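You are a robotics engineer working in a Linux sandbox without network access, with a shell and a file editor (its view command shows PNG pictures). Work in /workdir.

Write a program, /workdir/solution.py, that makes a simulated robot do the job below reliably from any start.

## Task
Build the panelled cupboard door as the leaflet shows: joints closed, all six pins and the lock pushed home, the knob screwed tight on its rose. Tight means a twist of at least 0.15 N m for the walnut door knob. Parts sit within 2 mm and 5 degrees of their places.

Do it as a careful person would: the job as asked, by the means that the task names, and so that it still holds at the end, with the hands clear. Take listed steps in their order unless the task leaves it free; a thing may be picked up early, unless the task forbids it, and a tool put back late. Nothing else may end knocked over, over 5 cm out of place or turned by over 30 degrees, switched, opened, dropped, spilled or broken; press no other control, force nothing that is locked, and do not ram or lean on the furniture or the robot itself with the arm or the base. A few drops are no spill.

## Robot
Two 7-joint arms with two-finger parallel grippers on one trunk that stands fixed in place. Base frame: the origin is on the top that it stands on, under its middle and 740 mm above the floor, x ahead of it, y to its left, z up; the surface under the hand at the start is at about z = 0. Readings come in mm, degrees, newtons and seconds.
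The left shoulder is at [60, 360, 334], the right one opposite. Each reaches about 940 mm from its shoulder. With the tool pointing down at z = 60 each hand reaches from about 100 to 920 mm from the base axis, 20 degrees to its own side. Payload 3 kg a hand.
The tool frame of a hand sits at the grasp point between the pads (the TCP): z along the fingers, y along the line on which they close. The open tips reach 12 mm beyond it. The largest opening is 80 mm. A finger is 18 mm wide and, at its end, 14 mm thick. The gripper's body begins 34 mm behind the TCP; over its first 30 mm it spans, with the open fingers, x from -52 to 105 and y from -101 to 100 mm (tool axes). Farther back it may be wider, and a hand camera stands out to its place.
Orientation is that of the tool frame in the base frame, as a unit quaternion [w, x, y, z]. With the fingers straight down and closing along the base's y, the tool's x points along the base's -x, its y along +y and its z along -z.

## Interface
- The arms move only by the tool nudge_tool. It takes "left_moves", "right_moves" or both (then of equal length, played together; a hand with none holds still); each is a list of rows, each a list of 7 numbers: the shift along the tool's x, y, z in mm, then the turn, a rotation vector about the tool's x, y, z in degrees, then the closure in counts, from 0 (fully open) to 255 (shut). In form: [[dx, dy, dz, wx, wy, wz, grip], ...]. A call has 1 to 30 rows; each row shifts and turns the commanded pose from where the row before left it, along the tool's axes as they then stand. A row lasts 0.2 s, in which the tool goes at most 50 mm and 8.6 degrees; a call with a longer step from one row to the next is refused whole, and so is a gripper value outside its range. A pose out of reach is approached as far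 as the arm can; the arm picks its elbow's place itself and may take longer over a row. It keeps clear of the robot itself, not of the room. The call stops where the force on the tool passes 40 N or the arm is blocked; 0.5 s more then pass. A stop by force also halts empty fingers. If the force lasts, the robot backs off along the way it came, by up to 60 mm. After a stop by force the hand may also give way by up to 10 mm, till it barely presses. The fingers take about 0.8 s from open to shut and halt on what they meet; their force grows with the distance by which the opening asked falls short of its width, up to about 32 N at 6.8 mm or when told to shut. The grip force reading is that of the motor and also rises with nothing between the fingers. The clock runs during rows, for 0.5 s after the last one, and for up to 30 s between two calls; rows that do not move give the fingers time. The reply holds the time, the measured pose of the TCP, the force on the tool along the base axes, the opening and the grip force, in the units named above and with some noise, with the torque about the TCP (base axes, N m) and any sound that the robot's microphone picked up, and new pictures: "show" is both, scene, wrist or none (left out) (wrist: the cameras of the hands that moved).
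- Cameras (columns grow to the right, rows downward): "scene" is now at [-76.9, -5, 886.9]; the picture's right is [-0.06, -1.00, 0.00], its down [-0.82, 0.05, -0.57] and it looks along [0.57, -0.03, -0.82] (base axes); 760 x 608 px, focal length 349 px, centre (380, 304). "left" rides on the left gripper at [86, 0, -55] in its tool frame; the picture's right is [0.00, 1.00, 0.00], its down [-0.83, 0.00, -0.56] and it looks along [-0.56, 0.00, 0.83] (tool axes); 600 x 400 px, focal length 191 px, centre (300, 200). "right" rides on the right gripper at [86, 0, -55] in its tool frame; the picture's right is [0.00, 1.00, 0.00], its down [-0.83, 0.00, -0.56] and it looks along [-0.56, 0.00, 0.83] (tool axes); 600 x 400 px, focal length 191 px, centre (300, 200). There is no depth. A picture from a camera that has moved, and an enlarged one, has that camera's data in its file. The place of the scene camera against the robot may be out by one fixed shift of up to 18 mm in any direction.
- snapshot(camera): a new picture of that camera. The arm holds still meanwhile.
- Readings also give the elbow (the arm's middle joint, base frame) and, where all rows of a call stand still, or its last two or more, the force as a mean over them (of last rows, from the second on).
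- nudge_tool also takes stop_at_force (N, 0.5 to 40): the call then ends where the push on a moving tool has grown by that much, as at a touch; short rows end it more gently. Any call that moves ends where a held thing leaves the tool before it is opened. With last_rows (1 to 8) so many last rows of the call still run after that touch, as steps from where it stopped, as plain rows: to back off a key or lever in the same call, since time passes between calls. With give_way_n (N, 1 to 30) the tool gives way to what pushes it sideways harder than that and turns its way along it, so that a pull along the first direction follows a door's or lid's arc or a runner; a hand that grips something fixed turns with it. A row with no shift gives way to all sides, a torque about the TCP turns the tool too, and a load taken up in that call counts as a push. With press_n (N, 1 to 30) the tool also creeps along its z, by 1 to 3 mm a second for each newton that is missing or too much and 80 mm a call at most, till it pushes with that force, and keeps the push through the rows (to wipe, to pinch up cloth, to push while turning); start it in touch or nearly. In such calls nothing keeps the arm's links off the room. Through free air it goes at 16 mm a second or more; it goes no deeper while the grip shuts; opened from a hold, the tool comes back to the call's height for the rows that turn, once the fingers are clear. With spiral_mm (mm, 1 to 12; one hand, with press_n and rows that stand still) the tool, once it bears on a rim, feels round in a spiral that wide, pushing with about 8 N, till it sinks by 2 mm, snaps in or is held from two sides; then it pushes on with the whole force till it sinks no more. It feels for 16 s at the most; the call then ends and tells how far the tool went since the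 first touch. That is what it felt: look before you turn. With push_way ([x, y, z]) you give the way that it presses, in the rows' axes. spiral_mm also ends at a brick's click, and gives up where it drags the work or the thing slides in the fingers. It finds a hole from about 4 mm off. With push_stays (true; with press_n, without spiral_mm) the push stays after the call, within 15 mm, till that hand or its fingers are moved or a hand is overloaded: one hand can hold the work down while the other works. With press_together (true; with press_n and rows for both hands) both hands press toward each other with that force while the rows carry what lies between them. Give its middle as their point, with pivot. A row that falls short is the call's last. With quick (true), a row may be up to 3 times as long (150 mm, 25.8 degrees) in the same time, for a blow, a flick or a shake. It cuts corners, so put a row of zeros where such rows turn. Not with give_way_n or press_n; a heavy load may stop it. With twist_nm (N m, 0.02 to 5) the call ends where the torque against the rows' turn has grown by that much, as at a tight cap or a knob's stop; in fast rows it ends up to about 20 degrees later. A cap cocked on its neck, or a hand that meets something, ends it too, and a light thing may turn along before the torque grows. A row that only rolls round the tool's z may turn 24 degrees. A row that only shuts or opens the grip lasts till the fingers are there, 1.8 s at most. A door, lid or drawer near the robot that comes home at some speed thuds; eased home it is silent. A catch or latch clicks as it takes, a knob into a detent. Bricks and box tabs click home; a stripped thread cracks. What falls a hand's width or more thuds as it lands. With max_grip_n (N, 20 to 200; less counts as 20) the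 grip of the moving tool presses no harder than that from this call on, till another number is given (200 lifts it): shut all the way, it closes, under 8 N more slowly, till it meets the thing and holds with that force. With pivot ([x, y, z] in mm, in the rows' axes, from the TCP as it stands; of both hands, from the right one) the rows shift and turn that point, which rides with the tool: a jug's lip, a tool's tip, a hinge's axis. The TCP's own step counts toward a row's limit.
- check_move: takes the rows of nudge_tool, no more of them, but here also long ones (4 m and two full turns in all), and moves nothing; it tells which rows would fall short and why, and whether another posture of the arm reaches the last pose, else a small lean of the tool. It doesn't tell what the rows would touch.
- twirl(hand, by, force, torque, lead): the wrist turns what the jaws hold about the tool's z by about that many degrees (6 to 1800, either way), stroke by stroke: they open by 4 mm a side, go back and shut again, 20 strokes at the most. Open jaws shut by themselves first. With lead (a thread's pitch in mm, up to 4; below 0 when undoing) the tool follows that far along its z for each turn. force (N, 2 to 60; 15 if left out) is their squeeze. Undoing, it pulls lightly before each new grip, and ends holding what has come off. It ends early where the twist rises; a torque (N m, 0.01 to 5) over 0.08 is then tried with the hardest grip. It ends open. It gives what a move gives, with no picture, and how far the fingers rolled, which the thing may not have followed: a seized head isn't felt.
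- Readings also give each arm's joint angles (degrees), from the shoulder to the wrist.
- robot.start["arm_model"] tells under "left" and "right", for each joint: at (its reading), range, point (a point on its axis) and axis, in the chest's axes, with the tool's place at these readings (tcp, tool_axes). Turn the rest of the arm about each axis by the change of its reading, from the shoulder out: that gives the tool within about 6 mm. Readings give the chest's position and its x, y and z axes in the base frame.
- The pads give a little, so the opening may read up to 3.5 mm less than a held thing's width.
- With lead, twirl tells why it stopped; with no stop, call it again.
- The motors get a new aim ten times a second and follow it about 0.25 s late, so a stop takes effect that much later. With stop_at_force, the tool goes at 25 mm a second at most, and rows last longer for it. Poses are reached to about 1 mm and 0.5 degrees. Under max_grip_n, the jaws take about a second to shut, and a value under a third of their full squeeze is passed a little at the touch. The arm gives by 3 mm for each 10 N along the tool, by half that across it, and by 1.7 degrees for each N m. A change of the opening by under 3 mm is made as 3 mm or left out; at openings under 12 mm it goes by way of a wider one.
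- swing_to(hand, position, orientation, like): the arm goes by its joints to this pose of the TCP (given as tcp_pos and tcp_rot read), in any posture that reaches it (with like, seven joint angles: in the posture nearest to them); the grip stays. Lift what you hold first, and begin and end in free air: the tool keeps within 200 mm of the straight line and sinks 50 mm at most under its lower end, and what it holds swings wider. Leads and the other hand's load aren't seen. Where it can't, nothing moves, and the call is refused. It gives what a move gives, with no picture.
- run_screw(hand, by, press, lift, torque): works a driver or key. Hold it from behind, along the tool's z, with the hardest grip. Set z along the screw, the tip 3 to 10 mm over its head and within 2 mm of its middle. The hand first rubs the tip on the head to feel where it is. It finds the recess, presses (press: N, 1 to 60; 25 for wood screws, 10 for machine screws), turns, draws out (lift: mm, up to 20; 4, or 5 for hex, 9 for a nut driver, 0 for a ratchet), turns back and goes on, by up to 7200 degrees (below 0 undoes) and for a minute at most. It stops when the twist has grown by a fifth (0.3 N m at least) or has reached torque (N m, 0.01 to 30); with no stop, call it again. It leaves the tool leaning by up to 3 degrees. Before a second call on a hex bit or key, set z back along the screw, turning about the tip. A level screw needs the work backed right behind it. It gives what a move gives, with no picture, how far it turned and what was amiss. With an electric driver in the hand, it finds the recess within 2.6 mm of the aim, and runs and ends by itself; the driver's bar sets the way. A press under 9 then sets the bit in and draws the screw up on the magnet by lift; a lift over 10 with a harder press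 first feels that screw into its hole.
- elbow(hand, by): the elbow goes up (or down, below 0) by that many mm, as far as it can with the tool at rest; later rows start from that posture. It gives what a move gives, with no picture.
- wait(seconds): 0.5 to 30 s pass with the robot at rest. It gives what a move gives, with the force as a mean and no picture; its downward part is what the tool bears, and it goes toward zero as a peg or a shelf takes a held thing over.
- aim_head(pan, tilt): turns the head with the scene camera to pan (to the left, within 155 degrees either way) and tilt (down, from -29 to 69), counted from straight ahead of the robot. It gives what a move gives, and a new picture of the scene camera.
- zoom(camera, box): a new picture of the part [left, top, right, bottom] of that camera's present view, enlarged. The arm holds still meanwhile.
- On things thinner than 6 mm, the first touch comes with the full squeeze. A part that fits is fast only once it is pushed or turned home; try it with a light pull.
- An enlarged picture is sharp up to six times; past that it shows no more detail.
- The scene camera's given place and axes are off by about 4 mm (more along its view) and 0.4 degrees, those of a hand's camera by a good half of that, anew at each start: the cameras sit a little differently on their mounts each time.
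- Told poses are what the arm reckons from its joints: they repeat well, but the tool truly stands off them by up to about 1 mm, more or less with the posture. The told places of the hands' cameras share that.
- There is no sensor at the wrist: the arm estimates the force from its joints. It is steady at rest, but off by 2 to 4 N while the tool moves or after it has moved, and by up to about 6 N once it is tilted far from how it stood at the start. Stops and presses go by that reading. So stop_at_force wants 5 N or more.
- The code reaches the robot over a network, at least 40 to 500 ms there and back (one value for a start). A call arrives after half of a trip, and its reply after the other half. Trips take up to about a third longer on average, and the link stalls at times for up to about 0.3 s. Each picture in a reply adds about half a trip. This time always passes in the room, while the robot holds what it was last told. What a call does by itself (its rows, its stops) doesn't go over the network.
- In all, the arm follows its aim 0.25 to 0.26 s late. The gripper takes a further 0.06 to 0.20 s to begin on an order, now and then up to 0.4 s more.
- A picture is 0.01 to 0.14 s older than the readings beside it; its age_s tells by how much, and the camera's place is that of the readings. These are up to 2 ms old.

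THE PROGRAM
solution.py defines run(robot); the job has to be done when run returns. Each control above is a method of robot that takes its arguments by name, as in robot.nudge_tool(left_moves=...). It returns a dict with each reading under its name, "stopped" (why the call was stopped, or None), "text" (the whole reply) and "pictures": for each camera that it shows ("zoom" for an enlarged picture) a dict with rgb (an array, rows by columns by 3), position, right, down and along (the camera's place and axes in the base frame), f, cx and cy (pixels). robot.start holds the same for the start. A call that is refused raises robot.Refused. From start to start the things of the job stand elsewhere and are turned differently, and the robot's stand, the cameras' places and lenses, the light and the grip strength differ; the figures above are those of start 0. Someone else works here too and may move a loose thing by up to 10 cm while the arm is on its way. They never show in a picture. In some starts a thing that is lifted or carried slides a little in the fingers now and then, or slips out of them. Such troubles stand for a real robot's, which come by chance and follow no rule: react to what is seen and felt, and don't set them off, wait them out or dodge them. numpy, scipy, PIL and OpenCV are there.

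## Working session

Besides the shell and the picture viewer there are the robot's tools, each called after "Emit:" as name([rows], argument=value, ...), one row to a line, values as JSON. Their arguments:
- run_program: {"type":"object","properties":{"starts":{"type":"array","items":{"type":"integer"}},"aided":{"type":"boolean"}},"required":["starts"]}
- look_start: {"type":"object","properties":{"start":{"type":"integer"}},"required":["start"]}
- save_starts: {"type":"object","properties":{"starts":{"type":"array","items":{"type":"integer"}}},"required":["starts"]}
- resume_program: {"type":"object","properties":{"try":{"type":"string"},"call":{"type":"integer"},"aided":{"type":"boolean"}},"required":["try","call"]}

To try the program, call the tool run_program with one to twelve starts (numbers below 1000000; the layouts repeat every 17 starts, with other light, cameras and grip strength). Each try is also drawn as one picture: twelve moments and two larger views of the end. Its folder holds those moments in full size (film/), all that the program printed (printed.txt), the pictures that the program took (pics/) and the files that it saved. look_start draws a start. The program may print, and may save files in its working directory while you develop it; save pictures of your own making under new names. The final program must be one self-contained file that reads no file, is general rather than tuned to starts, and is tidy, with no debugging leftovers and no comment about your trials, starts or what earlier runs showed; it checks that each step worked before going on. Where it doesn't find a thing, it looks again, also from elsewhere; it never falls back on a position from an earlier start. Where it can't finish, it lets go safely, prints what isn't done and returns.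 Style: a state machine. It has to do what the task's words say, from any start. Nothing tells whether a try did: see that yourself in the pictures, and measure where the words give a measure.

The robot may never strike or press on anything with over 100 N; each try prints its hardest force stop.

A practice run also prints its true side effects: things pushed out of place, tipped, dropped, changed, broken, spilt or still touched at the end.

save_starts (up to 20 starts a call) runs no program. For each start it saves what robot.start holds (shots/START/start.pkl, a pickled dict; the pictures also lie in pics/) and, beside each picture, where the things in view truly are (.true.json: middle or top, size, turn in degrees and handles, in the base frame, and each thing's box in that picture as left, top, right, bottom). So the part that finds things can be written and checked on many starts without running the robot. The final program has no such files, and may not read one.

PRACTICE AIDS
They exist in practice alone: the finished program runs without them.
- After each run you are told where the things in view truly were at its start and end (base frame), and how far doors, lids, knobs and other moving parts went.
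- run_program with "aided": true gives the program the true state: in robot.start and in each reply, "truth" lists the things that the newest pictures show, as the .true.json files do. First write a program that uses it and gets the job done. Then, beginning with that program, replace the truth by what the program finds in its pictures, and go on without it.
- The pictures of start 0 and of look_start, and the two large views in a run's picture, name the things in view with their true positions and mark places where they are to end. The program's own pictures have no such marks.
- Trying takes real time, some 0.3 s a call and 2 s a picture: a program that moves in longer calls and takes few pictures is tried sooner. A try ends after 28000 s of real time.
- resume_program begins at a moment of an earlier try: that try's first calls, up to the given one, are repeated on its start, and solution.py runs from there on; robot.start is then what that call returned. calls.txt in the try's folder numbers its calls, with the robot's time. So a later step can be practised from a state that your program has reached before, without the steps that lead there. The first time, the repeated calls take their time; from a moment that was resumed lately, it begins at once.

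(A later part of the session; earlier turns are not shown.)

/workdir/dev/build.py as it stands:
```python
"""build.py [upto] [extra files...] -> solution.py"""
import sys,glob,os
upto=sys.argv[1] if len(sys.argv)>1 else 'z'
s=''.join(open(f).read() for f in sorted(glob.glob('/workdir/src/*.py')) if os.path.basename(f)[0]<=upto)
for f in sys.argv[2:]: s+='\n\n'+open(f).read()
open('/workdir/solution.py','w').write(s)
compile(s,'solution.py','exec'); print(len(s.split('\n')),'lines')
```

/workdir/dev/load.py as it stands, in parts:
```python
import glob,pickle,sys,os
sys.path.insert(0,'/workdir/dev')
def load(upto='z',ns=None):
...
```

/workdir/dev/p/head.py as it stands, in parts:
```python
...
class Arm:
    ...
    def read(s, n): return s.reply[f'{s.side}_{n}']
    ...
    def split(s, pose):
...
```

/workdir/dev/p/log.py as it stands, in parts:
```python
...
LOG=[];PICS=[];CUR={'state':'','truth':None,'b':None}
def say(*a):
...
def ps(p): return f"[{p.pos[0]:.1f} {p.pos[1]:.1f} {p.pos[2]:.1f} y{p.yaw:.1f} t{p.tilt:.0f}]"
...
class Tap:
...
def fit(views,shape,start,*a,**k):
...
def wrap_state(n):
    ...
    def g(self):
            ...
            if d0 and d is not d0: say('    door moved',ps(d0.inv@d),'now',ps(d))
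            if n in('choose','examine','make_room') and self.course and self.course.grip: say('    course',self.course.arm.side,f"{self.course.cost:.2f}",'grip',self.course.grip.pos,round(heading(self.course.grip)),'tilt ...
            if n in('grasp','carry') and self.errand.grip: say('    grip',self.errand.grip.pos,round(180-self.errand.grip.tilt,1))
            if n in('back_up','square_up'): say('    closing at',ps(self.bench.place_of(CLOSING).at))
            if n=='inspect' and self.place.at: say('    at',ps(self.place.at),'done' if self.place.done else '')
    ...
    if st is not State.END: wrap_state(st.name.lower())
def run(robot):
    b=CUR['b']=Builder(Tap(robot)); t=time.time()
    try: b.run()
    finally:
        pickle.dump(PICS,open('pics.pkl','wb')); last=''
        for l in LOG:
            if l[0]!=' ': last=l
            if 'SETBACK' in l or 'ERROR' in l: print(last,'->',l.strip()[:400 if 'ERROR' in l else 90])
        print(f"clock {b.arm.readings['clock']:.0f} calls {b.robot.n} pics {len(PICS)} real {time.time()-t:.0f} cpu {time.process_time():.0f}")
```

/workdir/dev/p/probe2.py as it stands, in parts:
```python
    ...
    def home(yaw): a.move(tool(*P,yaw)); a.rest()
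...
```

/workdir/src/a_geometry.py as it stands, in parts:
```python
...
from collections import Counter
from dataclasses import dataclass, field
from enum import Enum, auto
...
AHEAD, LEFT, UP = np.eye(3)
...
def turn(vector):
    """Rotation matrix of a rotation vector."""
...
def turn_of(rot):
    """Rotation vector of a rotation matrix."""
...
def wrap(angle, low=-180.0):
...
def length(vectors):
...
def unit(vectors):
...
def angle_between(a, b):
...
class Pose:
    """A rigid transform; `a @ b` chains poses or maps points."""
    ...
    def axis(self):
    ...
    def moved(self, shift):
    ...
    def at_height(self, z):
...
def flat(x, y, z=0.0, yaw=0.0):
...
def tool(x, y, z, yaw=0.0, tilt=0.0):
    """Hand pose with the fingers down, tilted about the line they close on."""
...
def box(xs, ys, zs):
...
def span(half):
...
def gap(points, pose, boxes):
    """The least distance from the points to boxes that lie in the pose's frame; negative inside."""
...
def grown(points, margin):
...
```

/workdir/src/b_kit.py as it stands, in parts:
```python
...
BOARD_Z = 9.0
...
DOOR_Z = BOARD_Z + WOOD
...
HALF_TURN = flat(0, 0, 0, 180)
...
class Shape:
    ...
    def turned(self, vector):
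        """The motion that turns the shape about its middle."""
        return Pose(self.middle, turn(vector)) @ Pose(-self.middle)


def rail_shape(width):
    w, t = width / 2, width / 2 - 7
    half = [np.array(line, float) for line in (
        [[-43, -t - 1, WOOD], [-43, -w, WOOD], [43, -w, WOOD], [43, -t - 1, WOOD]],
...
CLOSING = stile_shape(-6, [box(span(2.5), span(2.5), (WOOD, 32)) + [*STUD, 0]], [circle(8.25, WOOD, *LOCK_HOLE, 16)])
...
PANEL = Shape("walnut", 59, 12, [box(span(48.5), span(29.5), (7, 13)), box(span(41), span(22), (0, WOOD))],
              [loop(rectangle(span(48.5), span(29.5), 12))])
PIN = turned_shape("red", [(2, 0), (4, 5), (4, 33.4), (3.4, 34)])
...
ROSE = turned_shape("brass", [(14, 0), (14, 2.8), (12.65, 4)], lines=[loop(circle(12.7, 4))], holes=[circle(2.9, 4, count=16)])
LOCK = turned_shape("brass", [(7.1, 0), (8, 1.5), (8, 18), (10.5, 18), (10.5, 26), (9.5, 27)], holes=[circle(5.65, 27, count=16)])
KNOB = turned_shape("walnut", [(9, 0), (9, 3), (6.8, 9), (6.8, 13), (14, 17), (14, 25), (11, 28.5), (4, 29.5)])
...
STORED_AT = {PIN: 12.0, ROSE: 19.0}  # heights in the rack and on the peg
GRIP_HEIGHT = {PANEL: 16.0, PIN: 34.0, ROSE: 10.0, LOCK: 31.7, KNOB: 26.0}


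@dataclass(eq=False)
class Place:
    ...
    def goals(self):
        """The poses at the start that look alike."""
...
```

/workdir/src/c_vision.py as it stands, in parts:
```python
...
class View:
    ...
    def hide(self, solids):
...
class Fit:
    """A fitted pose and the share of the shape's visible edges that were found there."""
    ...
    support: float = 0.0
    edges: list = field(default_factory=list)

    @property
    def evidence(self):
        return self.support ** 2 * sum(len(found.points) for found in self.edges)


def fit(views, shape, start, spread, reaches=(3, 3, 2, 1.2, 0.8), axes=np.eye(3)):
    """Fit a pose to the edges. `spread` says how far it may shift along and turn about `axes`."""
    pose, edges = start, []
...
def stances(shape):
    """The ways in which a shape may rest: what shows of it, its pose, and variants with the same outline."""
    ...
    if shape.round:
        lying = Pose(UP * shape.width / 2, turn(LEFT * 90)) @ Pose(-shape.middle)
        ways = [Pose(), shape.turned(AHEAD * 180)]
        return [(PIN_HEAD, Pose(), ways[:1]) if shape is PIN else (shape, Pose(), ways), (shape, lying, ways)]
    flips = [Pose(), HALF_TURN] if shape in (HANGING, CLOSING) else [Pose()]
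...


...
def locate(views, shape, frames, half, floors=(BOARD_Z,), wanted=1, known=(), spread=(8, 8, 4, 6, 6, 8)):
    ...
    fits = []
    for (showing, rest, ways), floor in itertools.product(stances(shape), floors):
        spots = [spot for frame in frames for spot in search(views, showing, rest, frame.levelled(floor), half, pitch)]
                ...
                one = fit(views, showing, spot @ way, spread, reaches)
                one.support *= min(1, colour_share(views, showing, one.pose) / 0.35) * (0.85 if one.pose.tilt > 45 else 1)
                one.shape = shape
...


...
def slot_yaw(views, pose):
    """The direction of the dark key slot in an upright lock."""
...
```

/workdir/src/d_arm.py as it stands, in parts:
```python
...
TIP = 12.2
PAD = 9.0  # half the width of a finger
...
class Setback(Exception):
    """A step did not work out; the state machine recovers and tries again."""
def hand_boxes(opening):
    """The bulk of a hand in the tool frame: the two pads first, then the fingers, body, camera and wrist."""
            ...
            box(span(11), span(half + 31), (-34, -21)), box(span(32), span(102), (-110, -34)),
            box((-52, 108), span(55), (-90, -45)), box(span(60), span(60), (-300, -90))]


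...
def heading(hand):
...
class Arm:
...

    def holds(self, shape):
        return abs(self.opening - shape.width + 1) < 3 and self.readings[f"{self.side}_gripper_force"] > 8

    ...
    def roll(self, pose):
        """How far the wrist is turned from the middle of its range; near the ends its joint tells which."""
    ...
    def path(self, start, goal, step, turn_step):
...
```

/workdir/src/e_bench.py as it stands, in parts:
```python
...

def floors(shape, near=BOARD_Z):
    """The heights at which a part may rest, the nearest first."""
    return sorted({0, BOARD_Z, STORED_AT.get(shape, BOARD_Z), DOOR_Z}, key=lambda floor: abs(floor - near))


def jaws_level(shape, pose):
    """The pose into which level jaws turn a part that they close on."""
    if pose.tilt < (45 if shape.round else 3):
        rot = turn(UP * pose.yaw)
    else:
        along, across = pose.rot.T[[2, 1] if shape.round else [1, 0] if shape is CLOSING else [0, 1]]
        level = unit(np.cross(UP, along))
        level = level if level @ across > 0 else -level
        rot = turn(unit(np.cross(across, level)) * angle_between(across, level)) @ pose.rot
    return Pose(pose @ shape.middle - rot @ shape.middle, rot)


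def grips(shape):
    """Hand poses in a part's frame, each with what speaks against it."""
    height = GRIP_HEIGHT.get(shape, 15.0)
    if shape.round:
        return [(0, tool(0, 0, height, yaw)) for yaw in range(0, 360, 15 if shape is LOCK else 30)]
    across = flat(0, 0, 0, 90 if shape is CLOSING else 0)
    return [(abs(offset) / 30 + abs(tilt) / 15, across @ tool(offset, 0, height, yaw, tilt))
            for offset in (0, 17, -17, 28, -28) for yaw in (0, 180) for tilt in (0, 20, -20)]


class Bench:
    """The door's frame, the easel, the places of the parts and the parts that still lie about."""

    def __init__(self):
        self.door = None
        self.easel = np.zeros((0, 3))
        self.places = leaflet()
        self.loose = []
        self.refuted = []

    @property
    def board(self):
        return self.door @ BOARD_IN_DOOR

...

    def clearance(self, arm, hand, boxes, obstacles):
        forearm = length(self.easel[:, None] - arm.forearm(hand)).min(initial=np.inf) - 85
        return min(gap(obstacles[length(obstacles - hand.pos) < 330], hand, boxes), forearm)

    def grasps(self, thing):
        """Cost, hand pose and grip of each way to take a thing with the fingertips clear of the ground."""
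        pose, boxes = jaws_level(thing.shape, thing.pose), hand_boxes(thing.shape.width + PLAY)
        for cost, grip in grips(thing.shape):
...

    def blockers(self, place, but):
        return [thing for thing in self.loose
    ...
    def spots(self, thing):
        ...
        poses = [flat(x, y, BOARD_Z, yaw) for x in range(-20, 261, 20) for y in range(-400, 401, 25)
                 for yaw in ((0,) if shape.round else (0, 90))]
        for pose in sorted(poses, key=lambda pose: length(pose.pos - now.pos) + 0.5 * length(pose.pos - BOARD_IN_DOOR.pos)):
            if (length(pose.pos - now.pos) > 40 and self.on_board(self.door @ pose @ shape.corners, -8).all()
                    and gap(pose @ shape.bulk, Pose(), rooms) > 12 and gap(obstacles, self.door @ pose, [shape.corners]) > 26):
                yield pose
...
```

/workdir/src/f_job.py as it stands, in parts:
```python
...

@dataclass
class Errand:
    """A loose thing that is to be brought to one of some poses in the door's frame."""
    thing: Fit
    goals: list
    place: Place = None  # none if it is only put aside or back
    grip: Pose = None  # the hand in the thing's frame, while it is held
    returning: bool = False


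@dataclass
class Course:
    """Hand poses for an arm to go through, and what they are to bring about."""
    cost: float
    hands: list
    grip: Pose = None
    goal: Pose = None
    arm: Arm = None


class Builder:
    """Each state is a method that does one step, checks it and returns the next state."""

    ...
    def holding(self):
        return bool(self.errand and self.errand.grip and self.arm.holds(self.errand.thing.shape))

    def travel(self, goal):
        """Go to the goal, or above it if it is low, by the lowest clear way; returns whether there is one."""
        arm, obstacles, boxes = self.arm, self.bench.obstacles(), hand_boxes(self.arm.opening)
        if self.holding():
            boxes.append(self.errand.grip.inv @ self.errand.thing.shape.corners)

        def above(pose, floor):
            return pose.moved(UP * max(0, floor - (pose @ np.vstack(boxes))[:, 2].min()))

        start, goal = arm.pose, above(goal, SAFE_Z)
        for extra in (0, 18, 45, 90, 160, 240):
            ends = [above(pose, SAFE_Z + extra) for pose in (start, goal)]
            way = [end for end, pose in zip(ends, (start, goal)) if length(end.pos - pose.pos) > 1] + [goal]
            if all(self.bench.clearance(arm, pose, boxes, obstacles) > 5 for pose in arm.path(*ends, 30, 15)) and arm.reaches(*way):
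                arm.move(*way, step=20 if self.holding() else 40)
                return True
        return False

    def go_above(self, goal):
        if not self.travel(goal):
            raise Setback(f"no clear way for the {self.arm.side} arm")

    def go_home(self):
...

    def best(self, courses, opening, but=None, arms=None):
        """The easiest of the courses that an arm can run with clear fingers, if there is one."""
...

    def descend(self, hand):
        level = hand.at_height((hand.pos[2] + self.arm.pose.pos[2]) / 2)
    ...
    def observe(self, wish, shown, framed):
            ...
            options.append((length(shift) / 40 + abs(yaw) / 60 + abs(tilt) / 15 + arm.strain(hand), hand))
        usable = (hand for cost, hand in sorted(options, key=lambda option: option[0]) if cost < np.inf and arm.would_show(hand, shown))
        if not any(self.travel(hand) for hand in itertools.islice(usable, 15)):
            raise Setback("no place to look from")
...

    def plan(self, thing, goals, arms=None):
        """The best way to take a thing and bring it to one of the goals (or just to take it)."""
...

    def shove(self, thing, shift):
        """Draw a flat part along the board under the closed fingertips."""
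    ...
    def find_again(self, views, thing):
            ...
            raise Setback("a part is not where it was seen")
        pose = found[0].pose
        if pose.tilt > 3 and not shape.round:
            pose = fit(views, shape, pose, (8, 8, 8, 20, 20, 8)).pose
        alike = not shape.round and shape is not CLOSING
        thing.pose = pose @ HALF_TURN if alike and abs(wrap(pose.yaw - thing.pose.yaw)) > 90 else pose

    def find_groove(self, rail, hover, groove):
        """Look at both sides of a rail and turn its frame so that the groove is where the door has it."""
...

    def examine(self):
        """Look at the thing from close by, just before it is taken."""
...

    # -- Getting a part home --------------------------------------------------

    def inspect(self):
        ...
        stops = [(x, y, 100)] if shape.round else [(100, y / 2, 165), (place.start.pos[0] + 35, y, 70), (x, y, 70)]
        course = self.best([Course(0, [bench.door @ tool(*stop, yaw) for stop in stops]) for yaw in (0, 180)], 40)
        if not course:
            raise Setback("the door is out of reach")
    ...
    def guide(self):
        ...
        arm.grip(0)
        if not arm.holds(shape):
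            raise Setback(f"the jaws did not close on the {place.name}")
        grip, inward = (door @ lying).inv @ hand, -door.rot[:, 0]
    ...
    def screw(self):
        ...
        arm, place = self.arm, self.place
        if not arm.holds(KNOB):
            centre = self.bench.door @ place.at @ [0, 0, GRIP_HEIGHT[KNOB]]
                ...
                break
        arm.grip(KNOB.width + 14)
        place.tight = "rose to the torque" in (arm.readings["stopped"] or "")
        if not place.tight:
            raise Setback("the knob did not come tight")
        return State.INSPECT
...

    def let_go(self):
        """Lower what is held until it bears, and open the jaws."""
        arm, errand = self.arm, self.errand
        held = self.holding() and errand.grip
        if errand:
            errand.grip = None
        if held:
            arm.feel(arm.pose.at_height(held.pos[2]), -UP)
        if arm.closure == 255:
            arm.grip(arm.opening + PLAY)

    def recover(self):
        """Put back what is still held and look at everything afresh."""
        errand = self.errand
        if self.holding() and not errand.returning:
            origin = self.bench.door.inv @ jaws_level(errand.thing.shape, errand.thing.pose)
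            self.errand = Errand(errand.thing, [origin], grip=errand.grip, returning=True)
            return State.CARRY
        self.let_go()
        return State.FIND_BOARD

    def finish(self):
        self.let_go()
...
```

Emit:
resume_program(try="019_start1", call=371, aided=true)

```text
start 1: the program ran to its end; ended at 756 s after 61 calls; force stops 0; side effects: none; picture: runs/021_start1/film.png
truly, at the start (base frame, mm): top door rail middle [480.0, -217.0, 19.0], turned -87.0 degrees; narrow door rail middle [480.0, -140.0, 19.0], turned 88.0 degrees; wide door rail middle [479.0, -373.0, 19.0], turned -62.0 degrees; raised walnut panel middle [417.0, 249.0, 19.0], turned 111.0 degrees; raised walnut panel middle [458.0, 350.0, 19.0], turned 86.0 degrees; closing stile middle [629.0, 31.0, 25.0], turned -87.0 degrees; red joint pin middle [562.0, 225.0, 29.0], turned 90.0 degrees; red joint pin middle [562.0, 267.0, 29.0], turned 90.0 degrees; red joint pin middle [562.0, 309.0, 29.0], turned 90.0 degrees; red joint pin middle [604.0, 225.0, 29.0], turned 90.0 degrees; red joint pin middle [604.0, 267.0, 29.0], turned 90.0 degrees; red joint pin middle [604.0, 309.0, 29.0], turned 90.0 degrees; brass lock barrel middle [716.0, 175.0, 23.0], turned -89.0 degrees; brass knob rose middle [672.0, 245.0, 21.0], turned 90.0 degrees; walnut door knob middle [640.0, 444.0, 24.0], turned 173.0 degrees; cupboard door kit board middle [550.0, 45.0, 12.0], turned 90.0 degrees
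truly, at the end (base frame, mm): top door rail middle [501.0, -44.0, 19.0], turned 90.0 degrees; narrow door rail middle [501.0, 40.0, 19.0], turned 90.0 degrees; wide door rail middle [501.0, 129.0, 19.0], turned 90.0 degrees; raised walnut panel middle [500.0, 81.0, 19.0], turned 90.0 degrees; raised walnut panel middle [500.0, 1.0, 19.0], turned 90.0 degrees; closing stile middle [563.0, 45.0, 25.0], turned 90.0 degrees; red joint pin middle [466.0, -35.0, 33.0], turned 178.0 degrees; red joint pin middle [497.0, 108.0, 46.0], turned 90.0 degrees; red joint pin middle [477.0, 164.0, 26.0], turned 90.0 degrees; red joint pin middle [587.0, 46.0, 26.0], turned 90.0 degrees; red joint pin middle [569.0, 69.0, 46.0], turned 90.0 degrees; red joint pin middle [603.0, 303.0, 40.0], turned 90.0 degrees; brass lock barrel middle [619.0, 111.0, 23.0], turned -89.0 degrees; brass knob rose middle [617.0, 82.0, 11.0], turned -157.0 degrees; walnut door knob middle [602.0, 65.0, 24.0], turned 172.0 degrees
red joint 14 17; red joint 9 15; red joint 9 13; red joint 10 16; red joint 11 14; red joint 0 11; brass loc 6 11; walnut do 20 25; brass kno 9 15; 
red joint p [ 27. -80.  33.] [28.0, 38.0] y 178.0 t 90
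red joint p [58. 63. 46.] [29.0, 63.0] y 90.0 t 0
red joint p [ 38. 119.  26.] [9.0, 43.0] y 90.0 t 0
red joint p [148.   1.  26.] [9.0, 43.0] y 90.0 t 0
red joint p [130.  24.  46.] [29.0, 63.0] y 90.0 t 0
red joint p [164. 258.  40.] [23.0, 57.0] y 90.0 t 0
brass lock  [180.  66.  23.] [9.0, 36.0] y -89.0 t 0
brass knob  [178.  37.  11.] [9.0, 13.0] y -157.0 t 180
walnut door [163.  20.  24.] [9.0, 39.0] y 172.0 t 0
```

```bash
cd /workdir && cat > dev/slides.py <<'E'
import re,sys,glob
import numpy as np
for f in sorted(sum((glob.glob(f'/workdir/runs/{a}*/log.txt') for a in sys.argv[1:]),[])):
    L=open(f).read().split('\n'); g0=None
    for i,l in enumerate(L):
        if l.startswith('CARRY'):
            j=i+1
            while j<len(L) and L[j][:1]==' ': j+=1
            B=L[i:j]; num=lambda s:[float(x) for x in re.findall(r'-?\d+\.?\d*',s)]
            pre=[x for x in L[max(0,i-3):i] if x.startswith('    grip')]
            mv=[x for x in B if 'nudge' in x]; tr=[x for x in B if 'true' in x]; gp=[x for x in B if x.startswith('    grip')]
            if not(tr and pre): continue
            tcp=num(mv[-1].split('[')[1].split(']')[0]); t=num(tr[0]); g=num(pre[-1]); g1=num(gp[-1])
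            dz=t[2]-(tcp[2]-g[2]); d=np.hypot(t[0]-tcp[0],t[1]-tcp[1])-np.hypot(*g[:2])
            if abs(dz)>1.6 or abs(d)>1.6 or t[-1]>2 or g!=g1: print(f.split('/')[-2],l[:34],'dz %.1f dxy %.1f tilt %s'%(dz,d,t[-1]),'grip',g,'->',g1 if g!=g1 else '', [x.strip()[:60] for x in B if 'fit' in x][0])
E
python3 dev/slides.py 019
```

```text
019_start0 CARRY top rail t=221 call=124 dz 0.7 dxy 0.3 tilt 0.0 grip [0.3, -0.0, 15.5, 0.0] -> [-0.7, 0.1, 15.0, 0.5] fit TOP_RAIL 0.86/77[100.3 -88.7 54.8 y-0.1 t1] 0.85/75[100.
019_start0 CARRY wide rail t=297 call=170 dz -0.4 dxy 1.0 tilt 0.0 grip [-0.5, -0.0, 15.5, 0.0] -> [-1.8, -0.0, 15.6, 0.4] fit WIDE_RAIL 0.85/80[102.8 83.9 54.4 y-0.4 t1] 0.79/69[102.
019_start0 CARRY lower panel t=450 call=259 dz -0.6 dxy 0.5 tilt 0.0 grip [0.4, -0.0, 16.0, 0.0] -> [2.4, -0.1, 15.2, 0.9] fit PANEL 0.77/46[181.8 34.2 55.4 y-0.4 t1] 0.75/45[182.1 34
019_start0 CARRY pin 5 t=873 call=524 dz -8.3 dxy 7.8 tilt 0.0 grip [-0.4, -0.0, 35.0, 0.0] ->  fit PIN 0.57/18[117.7 -4.9 52.9 y-0.2 t0] 0.47/14[117.8 -5.0
019_start1 CARRY narrow rail t=140 call=74 dz -1.0 dxy 0.2 tilt 1.0 grip [0.4, -0.0, 15.3, 0.0] -> [-0.2, -1.0, 15.2, 0.3] fit NARROW_RAIL 0.83/68[100.2 -4.5 54.1 y-0.3 t0] 0.82/66[10
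019_start1 CARRY top rail t=212 call=119 dz -0.3 dxy 0.3 tilt 0.0 grip [-0.1, 0.0, 14.9, 0.0] -> [-1.2, -0.6, 15.2, 0.6] fit TOP_RAIL 0.82/71[102.2 -88.9 55.0 y-0.5 t0] 0.82/71[102.
019_start1 CARRY wide rail t=288 call=165 dz -1.6 dxy 0.3 tilt 0.0 grip [-0.3, 0.0, 14.6, 0.0] -> [-2.1, -0.3, 15.3, 0.7] fit WIDE_RAIL 0.84/80[98.8 83.8 52.0 y0.2 t1] 0.81/74[98.7 8
019_start1 CARRY upper panel t=364 call=212 dz -0.9 dxy 1.2 tilt 1.0 grip [-0.2, 0.0, 15.9, 0.0] -> [-2.7, 0.1, 14.2, 1.7] fit PANEL 0.78/48[182.5 -44.5 56.6 y179.1 t2] 0.73/42[182.4 
019_start1 CARRY lower panel t=447 call=263 dz 0.3 dxy 0.9 tilt 0.0 grip [0.0, -0.0, 16.0, 0.0] -> [1.0, -0.4, 14.7, 1.1] fit PANEL 0.78/49[183.0 35.4 54.0 y0.8 t1] 0.75/45[186.2 35.
019_start2 CARRY upper panel t=260 call=183 dz 0.2 dxy -0.1 tilt 0.0 grip [0.4, -0.0, 15.8, 0.0] -> [1.6, 0.1, 14.6, 1.6] fit PANEL 0.82/54[182.7 -45.1 54.9 y-0.6 t2] 0.80/51[182.7 -
019_start2 CARRY pin 1 t=554 call=405 dz 0.9 dxy 0.2 tilt 0.0 grip [0.1, 0.1, 34.0, 0.0] -> [0.4, 0.0, 33.2, 0.2] fit PIN 0.92/50[6.4 -89.9 54.3 y-59.7 t0] 0.93/49[6.3 -89.9 
019_start2 CARRY pin 2 t=593 call=434 dz -0.4 dxy 0.9 tilt 1.0 grip [0.2, 0.1, 34.2, 0.0] -> [0.2, -0.0, 33.1, 0.1] fit PIN 1.00/63[6.3 -5.6 55.3 y-29.8 t0] 0.59/20[6.3 -5.6 54
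019_start2 CARRY pin 4 t=666 call=494 dz 1.7 dxy 0.2 tilt 0.0 grip [-0.4, -0.0, 34.3, 0.0] -> [-0.3, 0.1, 34.0, 0.1] fit PIN 0.96/53[115.9 -90.3 53.4 y-0.1 t0] 0.91/49[115.9 -90
019_start9 CARRY narrow rail t=95 call=53 dz -0.4 dxy 0.5 tilt 1.0 grip [0.0, -0.0, 15.4, 0.0] -> [0.2, 0.8, 15.2, 0.2] fit NARROW_RAIL 0.86/72[100.1 -5.4 54.6 y0.3 t1] 0.86/72[99.
019_start9 CARRY lower panel t=387 call=297 dz 1.1 dxy 0.3 tilt 0.0 grip [0.6, -0.0, 16.0, 0.0] -> [2.9, -0.2, 14.1, 1.7] fit PANEL 0.84/56[181.1 35.0 56.7 y0.4 t2] 0.83/54[181.2 35.
019_start9 CARRY closing stile t=527 call=391 dz -0.6 dxy -1.8 tilt 0.0 grip [0.0, 28.2, 15.0, 0.0] ->  fit CLOSING 0.90/121[156.5 0.8 53.9 y0.2 t0] 0.90/121[156.5 
019_start9 CARRY pin 3 t=688 call=505 dz -1.2 dxy 0.0 tilt 0.0 grip [0.4, -0.0, 34.0, 0.0] -> [0.6, 0.0, 34.5, 0.2] fit PIN 0.98/59[6.3 84.6 53.6 y0.0 t0] 0.98/58[6.3 84.6 53.6
```

View /workdir/runs/021_start1/end.png

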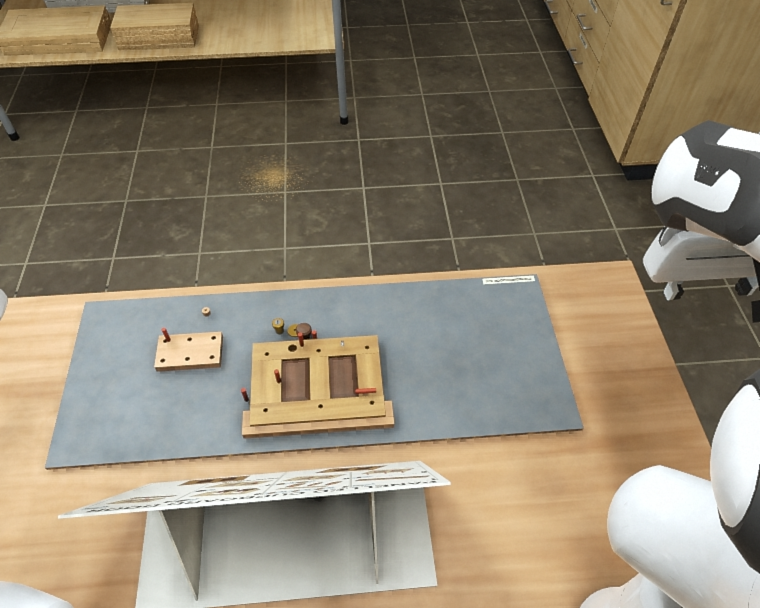

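```bash
cd /workdir && cat > dev/ed.py <<'E'
def sub(f,a,b):
    f='/workdir/'+f; s=open(f).read(); assert s.count(a)==1,(f,s.count(a),a); open(f,'w').write(s.replace(a,b))
def between(f,a,b,new):
    f='/workdir/'+f; s=open(f).read(); i=s.index(a); j=s.index(b,i+1) if b else len(s); open(f,'w').write(s[:i]+new+s[j:])
A,B,C,D,E,F=('src/'+n+'.py' for n in('a_geometry','b_kit','c_vision','d_arm','e_bench','f_job')); L='dev/p/log.py'
E
cat > /tmp/e1.py <<'EOF'
import sys; sys.path.insert(0,'/workdir/dev')
from ed import *
sub(D,'''            box((-52, 108), span(55), (-90, -45)), box(span(60), span(60), (-300, -90))]''',
'''            box(span(52), span(55), (-90, -46)), box((0, 95), span(55), (-90, -49)),
            box((0, 108), span(55), (-90, -66)), box(span(60), span(60), (-300, -90))]''')
sub(D,'''    def holds(self, shape):
        return abs(self.opening - shape.width + 1) < 3 and''','''    def holds(self, width):
        return abs(self.opening - width + 1) < 3 and''')
sub(B,'''        return Pose(self.middle, turn(vector)) @ Pose(-self.middle)
''','''        return Pose(self.middle, turn(vector)) @ Pose(-self.middle)

    def on_side(self, tilt=90):
        """The pose of a turned part that lies along the x axis."""
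        return Pose(UP * self.width / 2, turn(LEFT * tilt)) @ Pose(-self.middle)
''')
sub(C,'''        lying = Pose(UP * shape.width / 2, turn(LEFT * 90)) @ Pose(-shape.middle)
''','')
sub(C,"(shape, lying, ways)]","(shape, shape.on_side(), ways)]")
sub(C,'''    edges: list = field(default_factory=list)

    @property
    def evidence(self):''','''    edges: list = field(default_factory=list)
    examined: bool = False

    @property
    def toppled(self):
        return self.pose.tilt > 45

    @property
    def evidence(self):''')
sub(C,"(0.85 if one.pose.tilt > 45 else 1)","(0.85 if one.toppled else 1)")
sub(C,"for (showing, rest, ways), floor in itertools.product(stances(shape), floors):","for floor, (showing, rest, ways) in itertools.product(floors, stances(shape)):")
between(E,'def floors(','class Bench:','''def floors(shape, near=BOARD_Z):
    """The heights at which a part may rest, the nearest first."""
    return sorted({0, BOARD_Z, STORED_AT.get(shape, BOARD_Z), 18, 24, DOOR_Z}, key=lambda floor: abs(floor - near))


@dataclass
class Hold:
    """A way to take a part: the hand's pose, the part's once the jaws have shut, and what speaks against it."""
    cost: float
    hand: Pose
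    part: Pose
    width: float
    grounded: bool = False  # the fingertips go down to what the part rests on

    @property
    def grip(self):
        return self.part.inv @ self.hand


def posed(shape, pose, rot):
    """The pose with another rotation about the shape's middle."""
    return Pose(pose @ shape.middle - rot @ shape.middle, rot)


def wood_holds(shape, pose):
    """Across the part, in its middle or beside it, with the hand upright or leaning."""
    across = pose.rot[:, 0 if shape is CLOSING else 1]
    level = unit(across * [1, 1, 0])
    righted = turn(unit(np.cross(across, level)) * angle_between(across, level)) @ pose.rot
    part = posed(shape, pose, turn(UP * pose.yaw) if pose.tilt < 3 else righted)
    frame = part @ flat(0, 0, GRIP_HEIGHT.get(shape, 15), 90 * (shape is CLOSING))
    for offset, yaw, tilt in itertools.product((0, 17, -17, 28, -28), (0, 180), (0, 20, -20)):
        yield Hold(abs(offset) / 30 + abs(tilt) / 15, frame @ tool(offset, 0, 0, yaw, tilt), part, shape.width)


def upright_holds(shape, pose):
    part = posed(shape, pose, turn(UP * pose.yaw))
    grounded = shape is ROSE and abs(part.pos[2] - STORED_AT[ROSE]) > 3
    for yaw in range(0, 360, 15 if shape is LOCK else 30):
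        yield Hold(0, part @ tool(0, 0, TIP if grounded else GRIP_HEIGHT[shape], yaw), part, shape.width, grounded)


def toppled_holds(shape, pose):
    """Across a toppled part with a corner of the pads, so that the hand can tilt it up; or else by its ends."""
    inverted = pose.tilt > 150
    ground = (pose @ shape.corners)[:, 2].min()
    for yaw in range(0, 180, 45) if inverted else [np.degrees(np.arctan2(*pose.axis[1::-1]))]:
        part = posed(shape, pose, turn(UP * yaw) @ turn(LEFT * (180 if inverted else pose.tilt)))
        for height, way, tilt in itertools.product(WAISTS[shape], (0, 180), (0, 20, 31, -40, -51)):
            hand, waist = tool(0, 0, 0, yaw + way, tilt), part @ [0, 0, height]
            corner = waist - UP * min(waist[2] - ground, shape.width / 2)
            yield Hold(0.2 * abs(height - WAISTS[shape][0]) + abs(tilt) / 100,
                       hand.moved(corner - hand @ [PAD * np.sign(tilt), 0, TIP]), part, shape.width, True)
        for offset, way in itertools.product(() if inverted else (0, 4, -4, 7, -7), span(90)):
            hand = tool(*(part @ shape.middle)[:2], ground + TIP, yaw + way) @ Pose(AHEAD * offset)
            yield Hold(2 + abs(offset) / 4, hand, part, shape.height, True)


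def holds(thing):
    ways = wood_holds if not thing.shape.round else toppled_holds if thing.toppled else upright_holds
    return ways(thing.shape, thing.pose)


def attitudes(thing):
    """How a part may be put aside, best first. A rose is let go just past upright so that it falls over."""
    shape = thing.shape
    if not thing.toppled:
        return [Pose()]
    if shape is ROSE:
        return [shape.on_side(76).moved(UP * height) for height in (32, 42)]
    return [shape.on_side()] if shape is PIN else [Pose(), shape.on_side()]


''')
sub(B,"GRIP_HEIGHT = {PANEL: 16.0, PIN: 34.0, ROSE: 10.0, LOCK: 31.7, KNOB: 26.0}\n","GRIP_HEIGHT = {PANEL: 16.0, PIN: 34.0, ROSE: 10.0, LOCK: 31.7, KNOB: 26.0}\nWAISTS = {PIN: (29, 18, 10), ROSE: (2,), LOCK: (22,), KNOB: (21,)}  # where a toppled part can be held\n")
between(E,'    def clearance(','    def blockers(','''    def clearance(self, arm, hand, boxes, obstacles):
        """How far the hand keeps from the obstacles, its body from the ground and the forearm from the easel."""
        forearm = length(self.easel[:, None] - arm.forearm(hand)).min(initial=np.inf) - 85
        body = self.headroom(hand @ np.vstack(boxes[3:])) if self.door else np.inf
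        return min(gap(obstacles[length(obstacles - hand.pos) < 330], hand, boxes), body, forearm)

''')
sub(E,"for yaw in ((0,) if shape.round else (0, 90))]","for yaw in ((0,) if shape.round else (0, 90))]\n        room = 50 if thing.toppled else 26")
sub(E,"[shape.corners]) > 26):","[shape.corners]) > room):")

between(F,'@dataclass\nclass Errand:','class Builder:','''@dataclass
class Errand:
    """A loose thing that is to be brought to one of some poses in the door's frame."""
    thing: Fit
    goals: list = ()
    place: Place = None  # none if it is only put aside or back
    hold: Hold = None  # while it is held
    returning: bool = False


@dataclass
class Course:
    """Hand poses for an arm to go through, and what they are to bring about."""
    cost: float
    hands: list
    opening: float
    hold: Hold = None
    goal: Pose = None
    arm: Arm = None


''')
sub(F,"return bool(self.errand and self.errand.grip and self.arm.holds(self.errand.thing.shape))","return bool(self.errand and self.errand.hold and self.arm.holds(self.errand.hold.width))")
between(F,'    def travel(','    def go_above(','''    def travel(self, goal):
        """Go to the goal, or above it if it is low, by the lowest clear way; returns whether there is one."""
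        arm, obstacles, boxes = self.arm, self.bench.obstacles(), hand_boxes(self.arm.opening)
        if self.holding():
            boxes.append(self.errand.hold.grip.inv @ self.errand.thing.shape.corners)

        def above(pose, floor):
            return pose.moved(UP * max(0, floor - (pose @ np.vstack(boxes))[:, 2].min()))

        def clear(pose):
            return self.bench.clearance(arm, pose, boxes, obstacles) > 5

        start, goal = arm.pose, above(goal, SAFE_Z)
        for extra in (0, 18, 45, 90, 160, 240):
            rise, end = (above(pose, SAFE_Z + extra) for pose in (start, goal))
            way = [rise] * bool(rise.pos[2] > start.pos[2] + 1) + [end] + [goal] * bool(end.pos[2] > goal.pos[2] + 1 and clear(goal))
            if all(map(clear, arm.path(rise, end, 30, 15))) and arm.reaches(*way):
                arm.move(*way, step=20 if self.holding() else 40)
                return True
        return False

''')
between(F,'    def best(','    def descend(','''    def best(self, courses, but=None, arms=None):
        """The easiest of the courses that an arm can run with clear fingers, if there is one."""
        obstacles, rated = self.bench.obstacles(but), []
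        for arm, course in itertools.product(arms or self.arms, courses):
            rolls = [arm.roll(hand) for hand in (arm.pose, *course.hands)]
            cost = course.cost + sum(map(arm.strain, course.hands)) + np.abs(np.diff(rolls)).sum() / 240 + 0.3 * (arm is not self.arm)
            if cost < np.inf:
                room = min(self.bench.clearance(arm, hand, hand_boxes(course.opening), obstacles) for hand in course.hands)
                if room > 1.5:
                    rated.append(replace(course, cost=cost + max(0, 7 - room) / 3, arm=arm))
        for course in sorted(rated, key=lambda course: course.cost)[:20]:
            if course.arm.reaches(*(pose for hand in course.hands for pose in (hand.moved(UP * 50), hand, hand.moved(UP * 50)))):
                return course
        return None

    def approach(self, hands, opening, arms=None):
        """Bring a hand above the easiest of some poses and return that pose."""
        course = self.best([Course(0, [hand.moved(UP * 35)], opening) for hand in hands], arms=arms)
        if not course:
            raise Setback("a pose is out of reach")
        self.use(course.arm)
        hand = course.hands[0].moved(-UP * 35)
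        self.go_above(hand)
        self.arm.grip(opening)
        return hand

''')
sub(A,"from dataclasses import dataclass, field","from dataclasses import dataclass, field, replace")
sub(F,'''        usable = (hand for cost, hand in sorted(options, key=lambda option: option[0]) if cost < np.inf and arm.would_show(hand, shown))
''','''        obstacles, boxes = self.bench.obstacles(), hand_boxes(arm.opening)
        usable = (hand for cost, hand in sorted(options, key=lambda option: option[0])
                  if cost < np.inf and arm.would_show(hand, shown) and self.bench.clearance(arm, hand, boxes, obstacles) > 8)
''')
between(F,'    def plan(','    def shove(','''    def plan(self, errand, arms=None):
        """The best way to take a thing and bring it to one of the goals (or just to take it)."""
        thing, shape, courses = errand.thing, errand.thing.shape, []
        if errand.place and thing.toppled and shape is not PIN:
            return None
        for hold in holds(thing):
            first, opening = hold.hand.moved(UP * 2 * hold.grounded), hold.width + PLAY
            for goal in errand.goals:
                last = (self.bench.door @ goal @ hold.grip).moved(-UP * 3 * (shape in STORED_AT and goal.pos[2] > 15))
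                if last.axis[2] < -0.2:
                    cost = hold.cost + 0.5 * shape.round * abs((goal @ hold.grip).rot[0, 1])
                    courses.append(Course(cost, [first, last], opening, hold, goal))
            courses += [] if errand.goals else [Course(hold.cost, [first], opening, hold)]
        return self.best(courses, thing, arms)

    def take_on(self, errand):
        """Make the errand the present one; returns whether there is a way to do it."""
        self.errand, self.course = errand, self.plan(errand)
        return bool(self.course)

    def choose(self):
        """Decide what the leaflet's next place needs."""
        bench = self.bench
        self.place = place = next((place for place in bench.places if not place.done), None)
        if not place:
            return State.BACK_UP
        if place.at:
            return State.INSPECT
        things = [thing for thing in bench.loose if thing.shape is place.shape]
        if not things:
            return State.LOOK_AROUND
        if any(not bench.blockers(place, thing) and self.take_on(Errand(thing, place.goals, place)) for thing in things):
            return State.EXAMINE
        self.errand = Errand((bench.blockers(place, things[0]) or things)[0])
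        return State.MAKE_ROOM

    def make_room(self):
        """Put a thing aside that is in the way or lies awkwardly; if no finger fits beside it, shove it first."""
        bench, thing = self.bench, self.errand.thing
        if self.plan(Errand(thing)):
            spots = list(itertools.islice(bench.spots(thing), 0, 80, 4))
            for attitude, spot in itertools.product(attitudes(thing), spots):
                yaws = range(0, 360, 30 if thing.shape.round else 180)
                if self.take_on(Errand(thing, [spot @ flat(0, 0, 0, yaw) @ attitude for yaw in yaws])):
                    return State.EXAMINE
        if not thing.examined:
            hands = [tool(*thing.pose.pos[:2], 105, yaw) for yaw in range(0, 360, 45)]
            self.look_closely(thing, self.approach(hands, 40))
            return State.CHOOSE
        for shift in [] if thing.shape.round else bench.shoves(thing):
            bench.loose.remove(thing)
            course = self.plan(Errand(Fit(thing.shape, thing.pose.moved(shift * (1 - 6 / length(shift))))))
            bench.loose.append(thing)
            if course:
                return self.shove(thing, shift)
        raise Setback("a part lies where it cannot be taken")

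''')
between(F,'        pose = found[0].pose\n','    def find_groove(','''        pose = found[0].pose
        if found[0].toppled or (pose.tilt > 3 and not shape.round):
            pose = fit(views, shape, pose, (8, 8, 8, 20, 20, 8)).pose
        alike = not shape.round and shape is not CLOSING
        thing.pose = pose @ HALF_TURN if alike and abs(wrap(pose.yaw - thing.pose.yaw)) > 90 else pose

''')
between(F,'    def examine(','    # -- Getting a part home','''    def look_closely(self, thing, hand):
        """Look at a thing from above the hand's pose; at a turned one from two sides."""
        shape, corners = thing.shape, thing.pose @ thing.shape.corners
        turns = (-80 * np.sign(self.arm.roll(hand)), 0) if shape.round else (0,)
        views = [self.observe(hover(hand, shape, turned), corners, grown(corners, 30)) for turned in turns][::-1]
        self.find_again(views, thing)
        if shape is LOCK and not thing.toppled:
            thing.pose = thing.pose @ flat(0, 0, 0, slot_yaw(views, thing.pose) - thing.pose.yaw)
        thing.examined = True
        return views

    def examine(self):
        """Look at the thing from close by, just before it is taken."""
        errand, thing = self.errand, self.errand.thing
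        self.use(self.course.arm)
        if errand.place and errand.place.groove:
            self.find_groove(thing, hover(self.course.hands[0], thing.shape), errand.place.groove)
            if not self.take_on(replace(errand, goals=errand.goals[:1])):
                return State.MAKE_ROOM
            self.use(self.course.arm)
        self.look_closely(thing, self.course.hands[0])
        self.course = self.plan(self.errand, [self.arm])
        return State.GRASP if self.course else State.MAKE_ROOM

    def grasp(self):
        arm, errand, hold = self.arm, self.errand, self.course.hold
        arm.grip(hold.width + PLAY)
        self.go_above(hold.hand)
        self.descend(hold.hand.moved(UP * 5 * hold.grounded))
        if hold.grounded and arm.feel(hold.hand, -UP, beyond=3) > 3:
            raise Setback("the fingers met something on their way down")
        arm.grip(0)
        if not arm.holds(hold.width):
            raise Setback("the jaws did not close on the part")
        self.bench.loose.remove(errand.thing)
        miss = (arm.pose.pos - hold.hand.pos) * [1, 1, not hold.grounded] @ hold.hand.rot
        errand.goals, errand.hold = [self.course.goal], replace(hold, hand=hold.hand @ Pose(miss * [1, 0, 1]))
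        return State.CARRY

    def check_hold(self):
        """See whether the thing has slid in the fingers."""
        arm, hold, shape = self.arm, self.errand.hold, self.errand.thing.shape
        if not self.holding():
            raise Setback("the part slipped out of the fingers")
        hand, held = arm.pose, arm.pose @ hold.grip.inv
        view = arm.look(grown(held @ shape.corners, 15))
        spread = (1.5, 0.3, 6, 0.5, 0.5, 1) if shape.round else (6, 0.5, 4, 1, 6, 1)
        shifts = [(0, 0, 0), (0, 0, 4), (0, 0, 8), (6, 0, 0), (-6, 0, 0)]
        unmoved, *others = (fit([view], shape, held.moved(hand.rot @ shift), spread, WIDE_REACHES[2:], hand.rot) for shift in shifts)
        seen = max([unmoved, *others], key=lambda one: one.support + 0.1 * (one is unmoved))
        slide = held.inv @ seen.pose
        if seen.support > 0.7 and (length(slide @ shape.middle - shape.middle) > 2.5 or length(turn_of(slide.rot)) > 4):
            hold.hand = hold.part @ seen.pose.inv @ hand

    def carry(self):
        """Carry the thing above its goal, then see how it sits in the fingers and just where its hole is."""
        arm, errand, shape = self.arm, self.errand, self.errand.thing.shape
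        hand, aims = self.bench.door @ errand.goals[0] @ errand.hold.grip, errand.place and shape.round
        self.go_above(tool(*hand.pos, heading(hand)) if aims else hand)
        self.check_hold()
        if aims:
            stile = self.stile_under(errand.place)
            view = arm.look(self.bench.door @ self.bench.place_of(stile).at @ grown(stile.corners, 8))
            view.hide([arm.pose @ errand.hold.grip.inv @ solid for solid in shape.solids])
            self.align(view, stile)
        return State.SET_DOWN

    def set_down(self):
        """Lower the thing until it is felt to bear; on the rim of a hole, try again a little aside."""
        arm, errand, place, shape = self.arm, self.errand, self.errand.place, self.errand.thing.shape
        hand, width = self.bench.door @ errand.goals[0] @ errand.hold.grip, errand.hold.width
        enters = shape in STORED_AT or (place and shape.round)
        self.go_above(hand)
        for shift in POKES if enters else POKES[:1]:
            if shift.any():
                arm.move(arm.pose.moved(UP * 3), hand.moved(shift).at_height(arm.pose.pos[2] + 3), step=10)
            if arm.feel(hand.moved(shift), -UP) < (1.8 if enters else 3.5):
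                break
        else:
            raise Setback("the part did not go down to its place")
        if place and shape.round and shape is not KNOB and hand.tilt > 170:
            arm.feel(arm.pose.at_height(hand.pos[2] + place.home.pos[2] - place.start.pos[2]), -UP, beyond=2)
        if not self.holding():
            raise Setback("the part slipped out of the fingers")
        errand.hold = None
        if place:
            place.at = place.home if shape.round else place.start
        if place and shape is KNOB:
            return State.SCREW
        arm.grip(width + PLAY)
        return State.INSPECT if place else State.SURVEY

''')
sub(F,'''class Builder:
''','''def hover(hand, shape, turned=0.0):
    """The pose above a hand's pose from which a part is examined."""
    return tool(*hand.pos[:2], 105 if shape.round else 135, heading(hand) + turned)


class Builder:
''')
sub(F,'''course = self.best([Course(0, [bench.door @ tool(*stop, yaw) for stop in stops]) for yaw in (0, 180)], 40)
        if not course:''','''course = self.best([Course(0, [bench.door @ tool(*stop, yaw) for stop in stops], 40) for yaw in (0, 180)])
        if not course:''')
sub(F,'''course = self.best([Course(0, [bench.door @ tool(*stop, yaw) for stop in stops]) for yaw in (0, 180)], 40)
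        self.use(''','''course = self.best([Course(0, [bench.door @ tool(*stop, yaw) for stop in stops], 40) for yaw in (0, 180)])
        self.use(''')
sub(F,"        if not arm.holds(shape):\n","        if not arm.holds(shape.width):\n")
sub(F,"if not arm.holds(KNOB):","if not arm.holds(KNOB.width):")
sub(F,'''        arm.grip(KNOB.width + 14)
        place.tight = "rose to the torque" in (arm.readings["stopped"] or "")
''','''        place.tight = "rose to the torque" in (arm.readings["stopped"] or "")
        arm.grip(KNOB.width + 14)
''')
between(F,'    def let_go(','    def finish(','''    def let_go(self):
        """Lower what is held until it bears, open the jaws and draw the hand clear."""
        arm, errand = self.arm, self.errand
        held = self.holding()
        if errand:
            errand.hold = None
        if held:
            arm.feel(arm.pose.at_height(TIP), -UP)
        if arm.closure == 255:
            arm.grip(arm.opening + PLAY)
        self.travel(arm.pose.at_height(max(arm.pose.pos[2], 110)))

    def recover(self):
        """Put back what is still held and look at everything afresh."""
        errand = self.errand
        if self.holding() and not errand.returning:
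            self.errand = Errand(errand.thing, [self.bench.door.inv @ errand.hold.part], hold=errand.hold, returning=True)
            return State.CARRY
        self.let_go()
        return State.FIND_BOARD

''')
between(L,"            if n in('choose','examine','make_room')","            if n in('back_up'",'''            c=self.course
            if n in('choose','examine','make_room') and c and c.hold: say('    course',c.arm.side,f"{c.cost:.2f}",'grip',c.hold.grip.pos,round(heading(c.hold.hand)),'tilts',[round(180-h.tilt) for h in c.hands],'w',c.hold.width,'goal',c.goal and ps(c.goal))
            if n in('grasp','carry') and self.errand.hold: say('    grip',self.errand.hold.grip.pos,round(180-self.errand.hold.grip.tilt,1))
''')
between(L,"def run(robot):",None,'''DONE=0
def run(robot):
    tap=Tap(robot)
    if DONE:
        tap.start=dict(robot.start); tap.start['pictures']={s:robot.snapshot(camera=s)['pictures'][s] for s in('left','right')}
    b=CUR['b']=Builder(tap); t=time.time()
    for p in b.bench.places[:DONE]: p.at,p.done=p.home,True
    try: b.run()
    finally:
        pickle.dump(PICS,open('pics.pkl','wb')); last=''; S={}
        for l in LOG:
            if l[0]!=' ': last=l
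            if 'SETBACK' in l or 'ERROR' in l:
                m=l.strip()[-500:] if 'ERROR' in l else l.split('): ')[-1].replace('SETBACK','').strip()[:34]
                S.setdefault(last.split(' t=')[0]+': '+m,[]).append(last.split('=')[-1])
        for k,v in S.items(): print(k,'@'+v[0],f'x{len(v)}'*(len(v)>1))
        print(f"real {time.time()-t:.0f} cpu {time.process_time():.0f}")
''')
EOF
python3 /tmp/e1.py && python3 dev/build.py z dev/p/log.py && grep -n "jaws_level\|errand.grip\|\.grasps" src/*.py
```

```text
1717 lines
```

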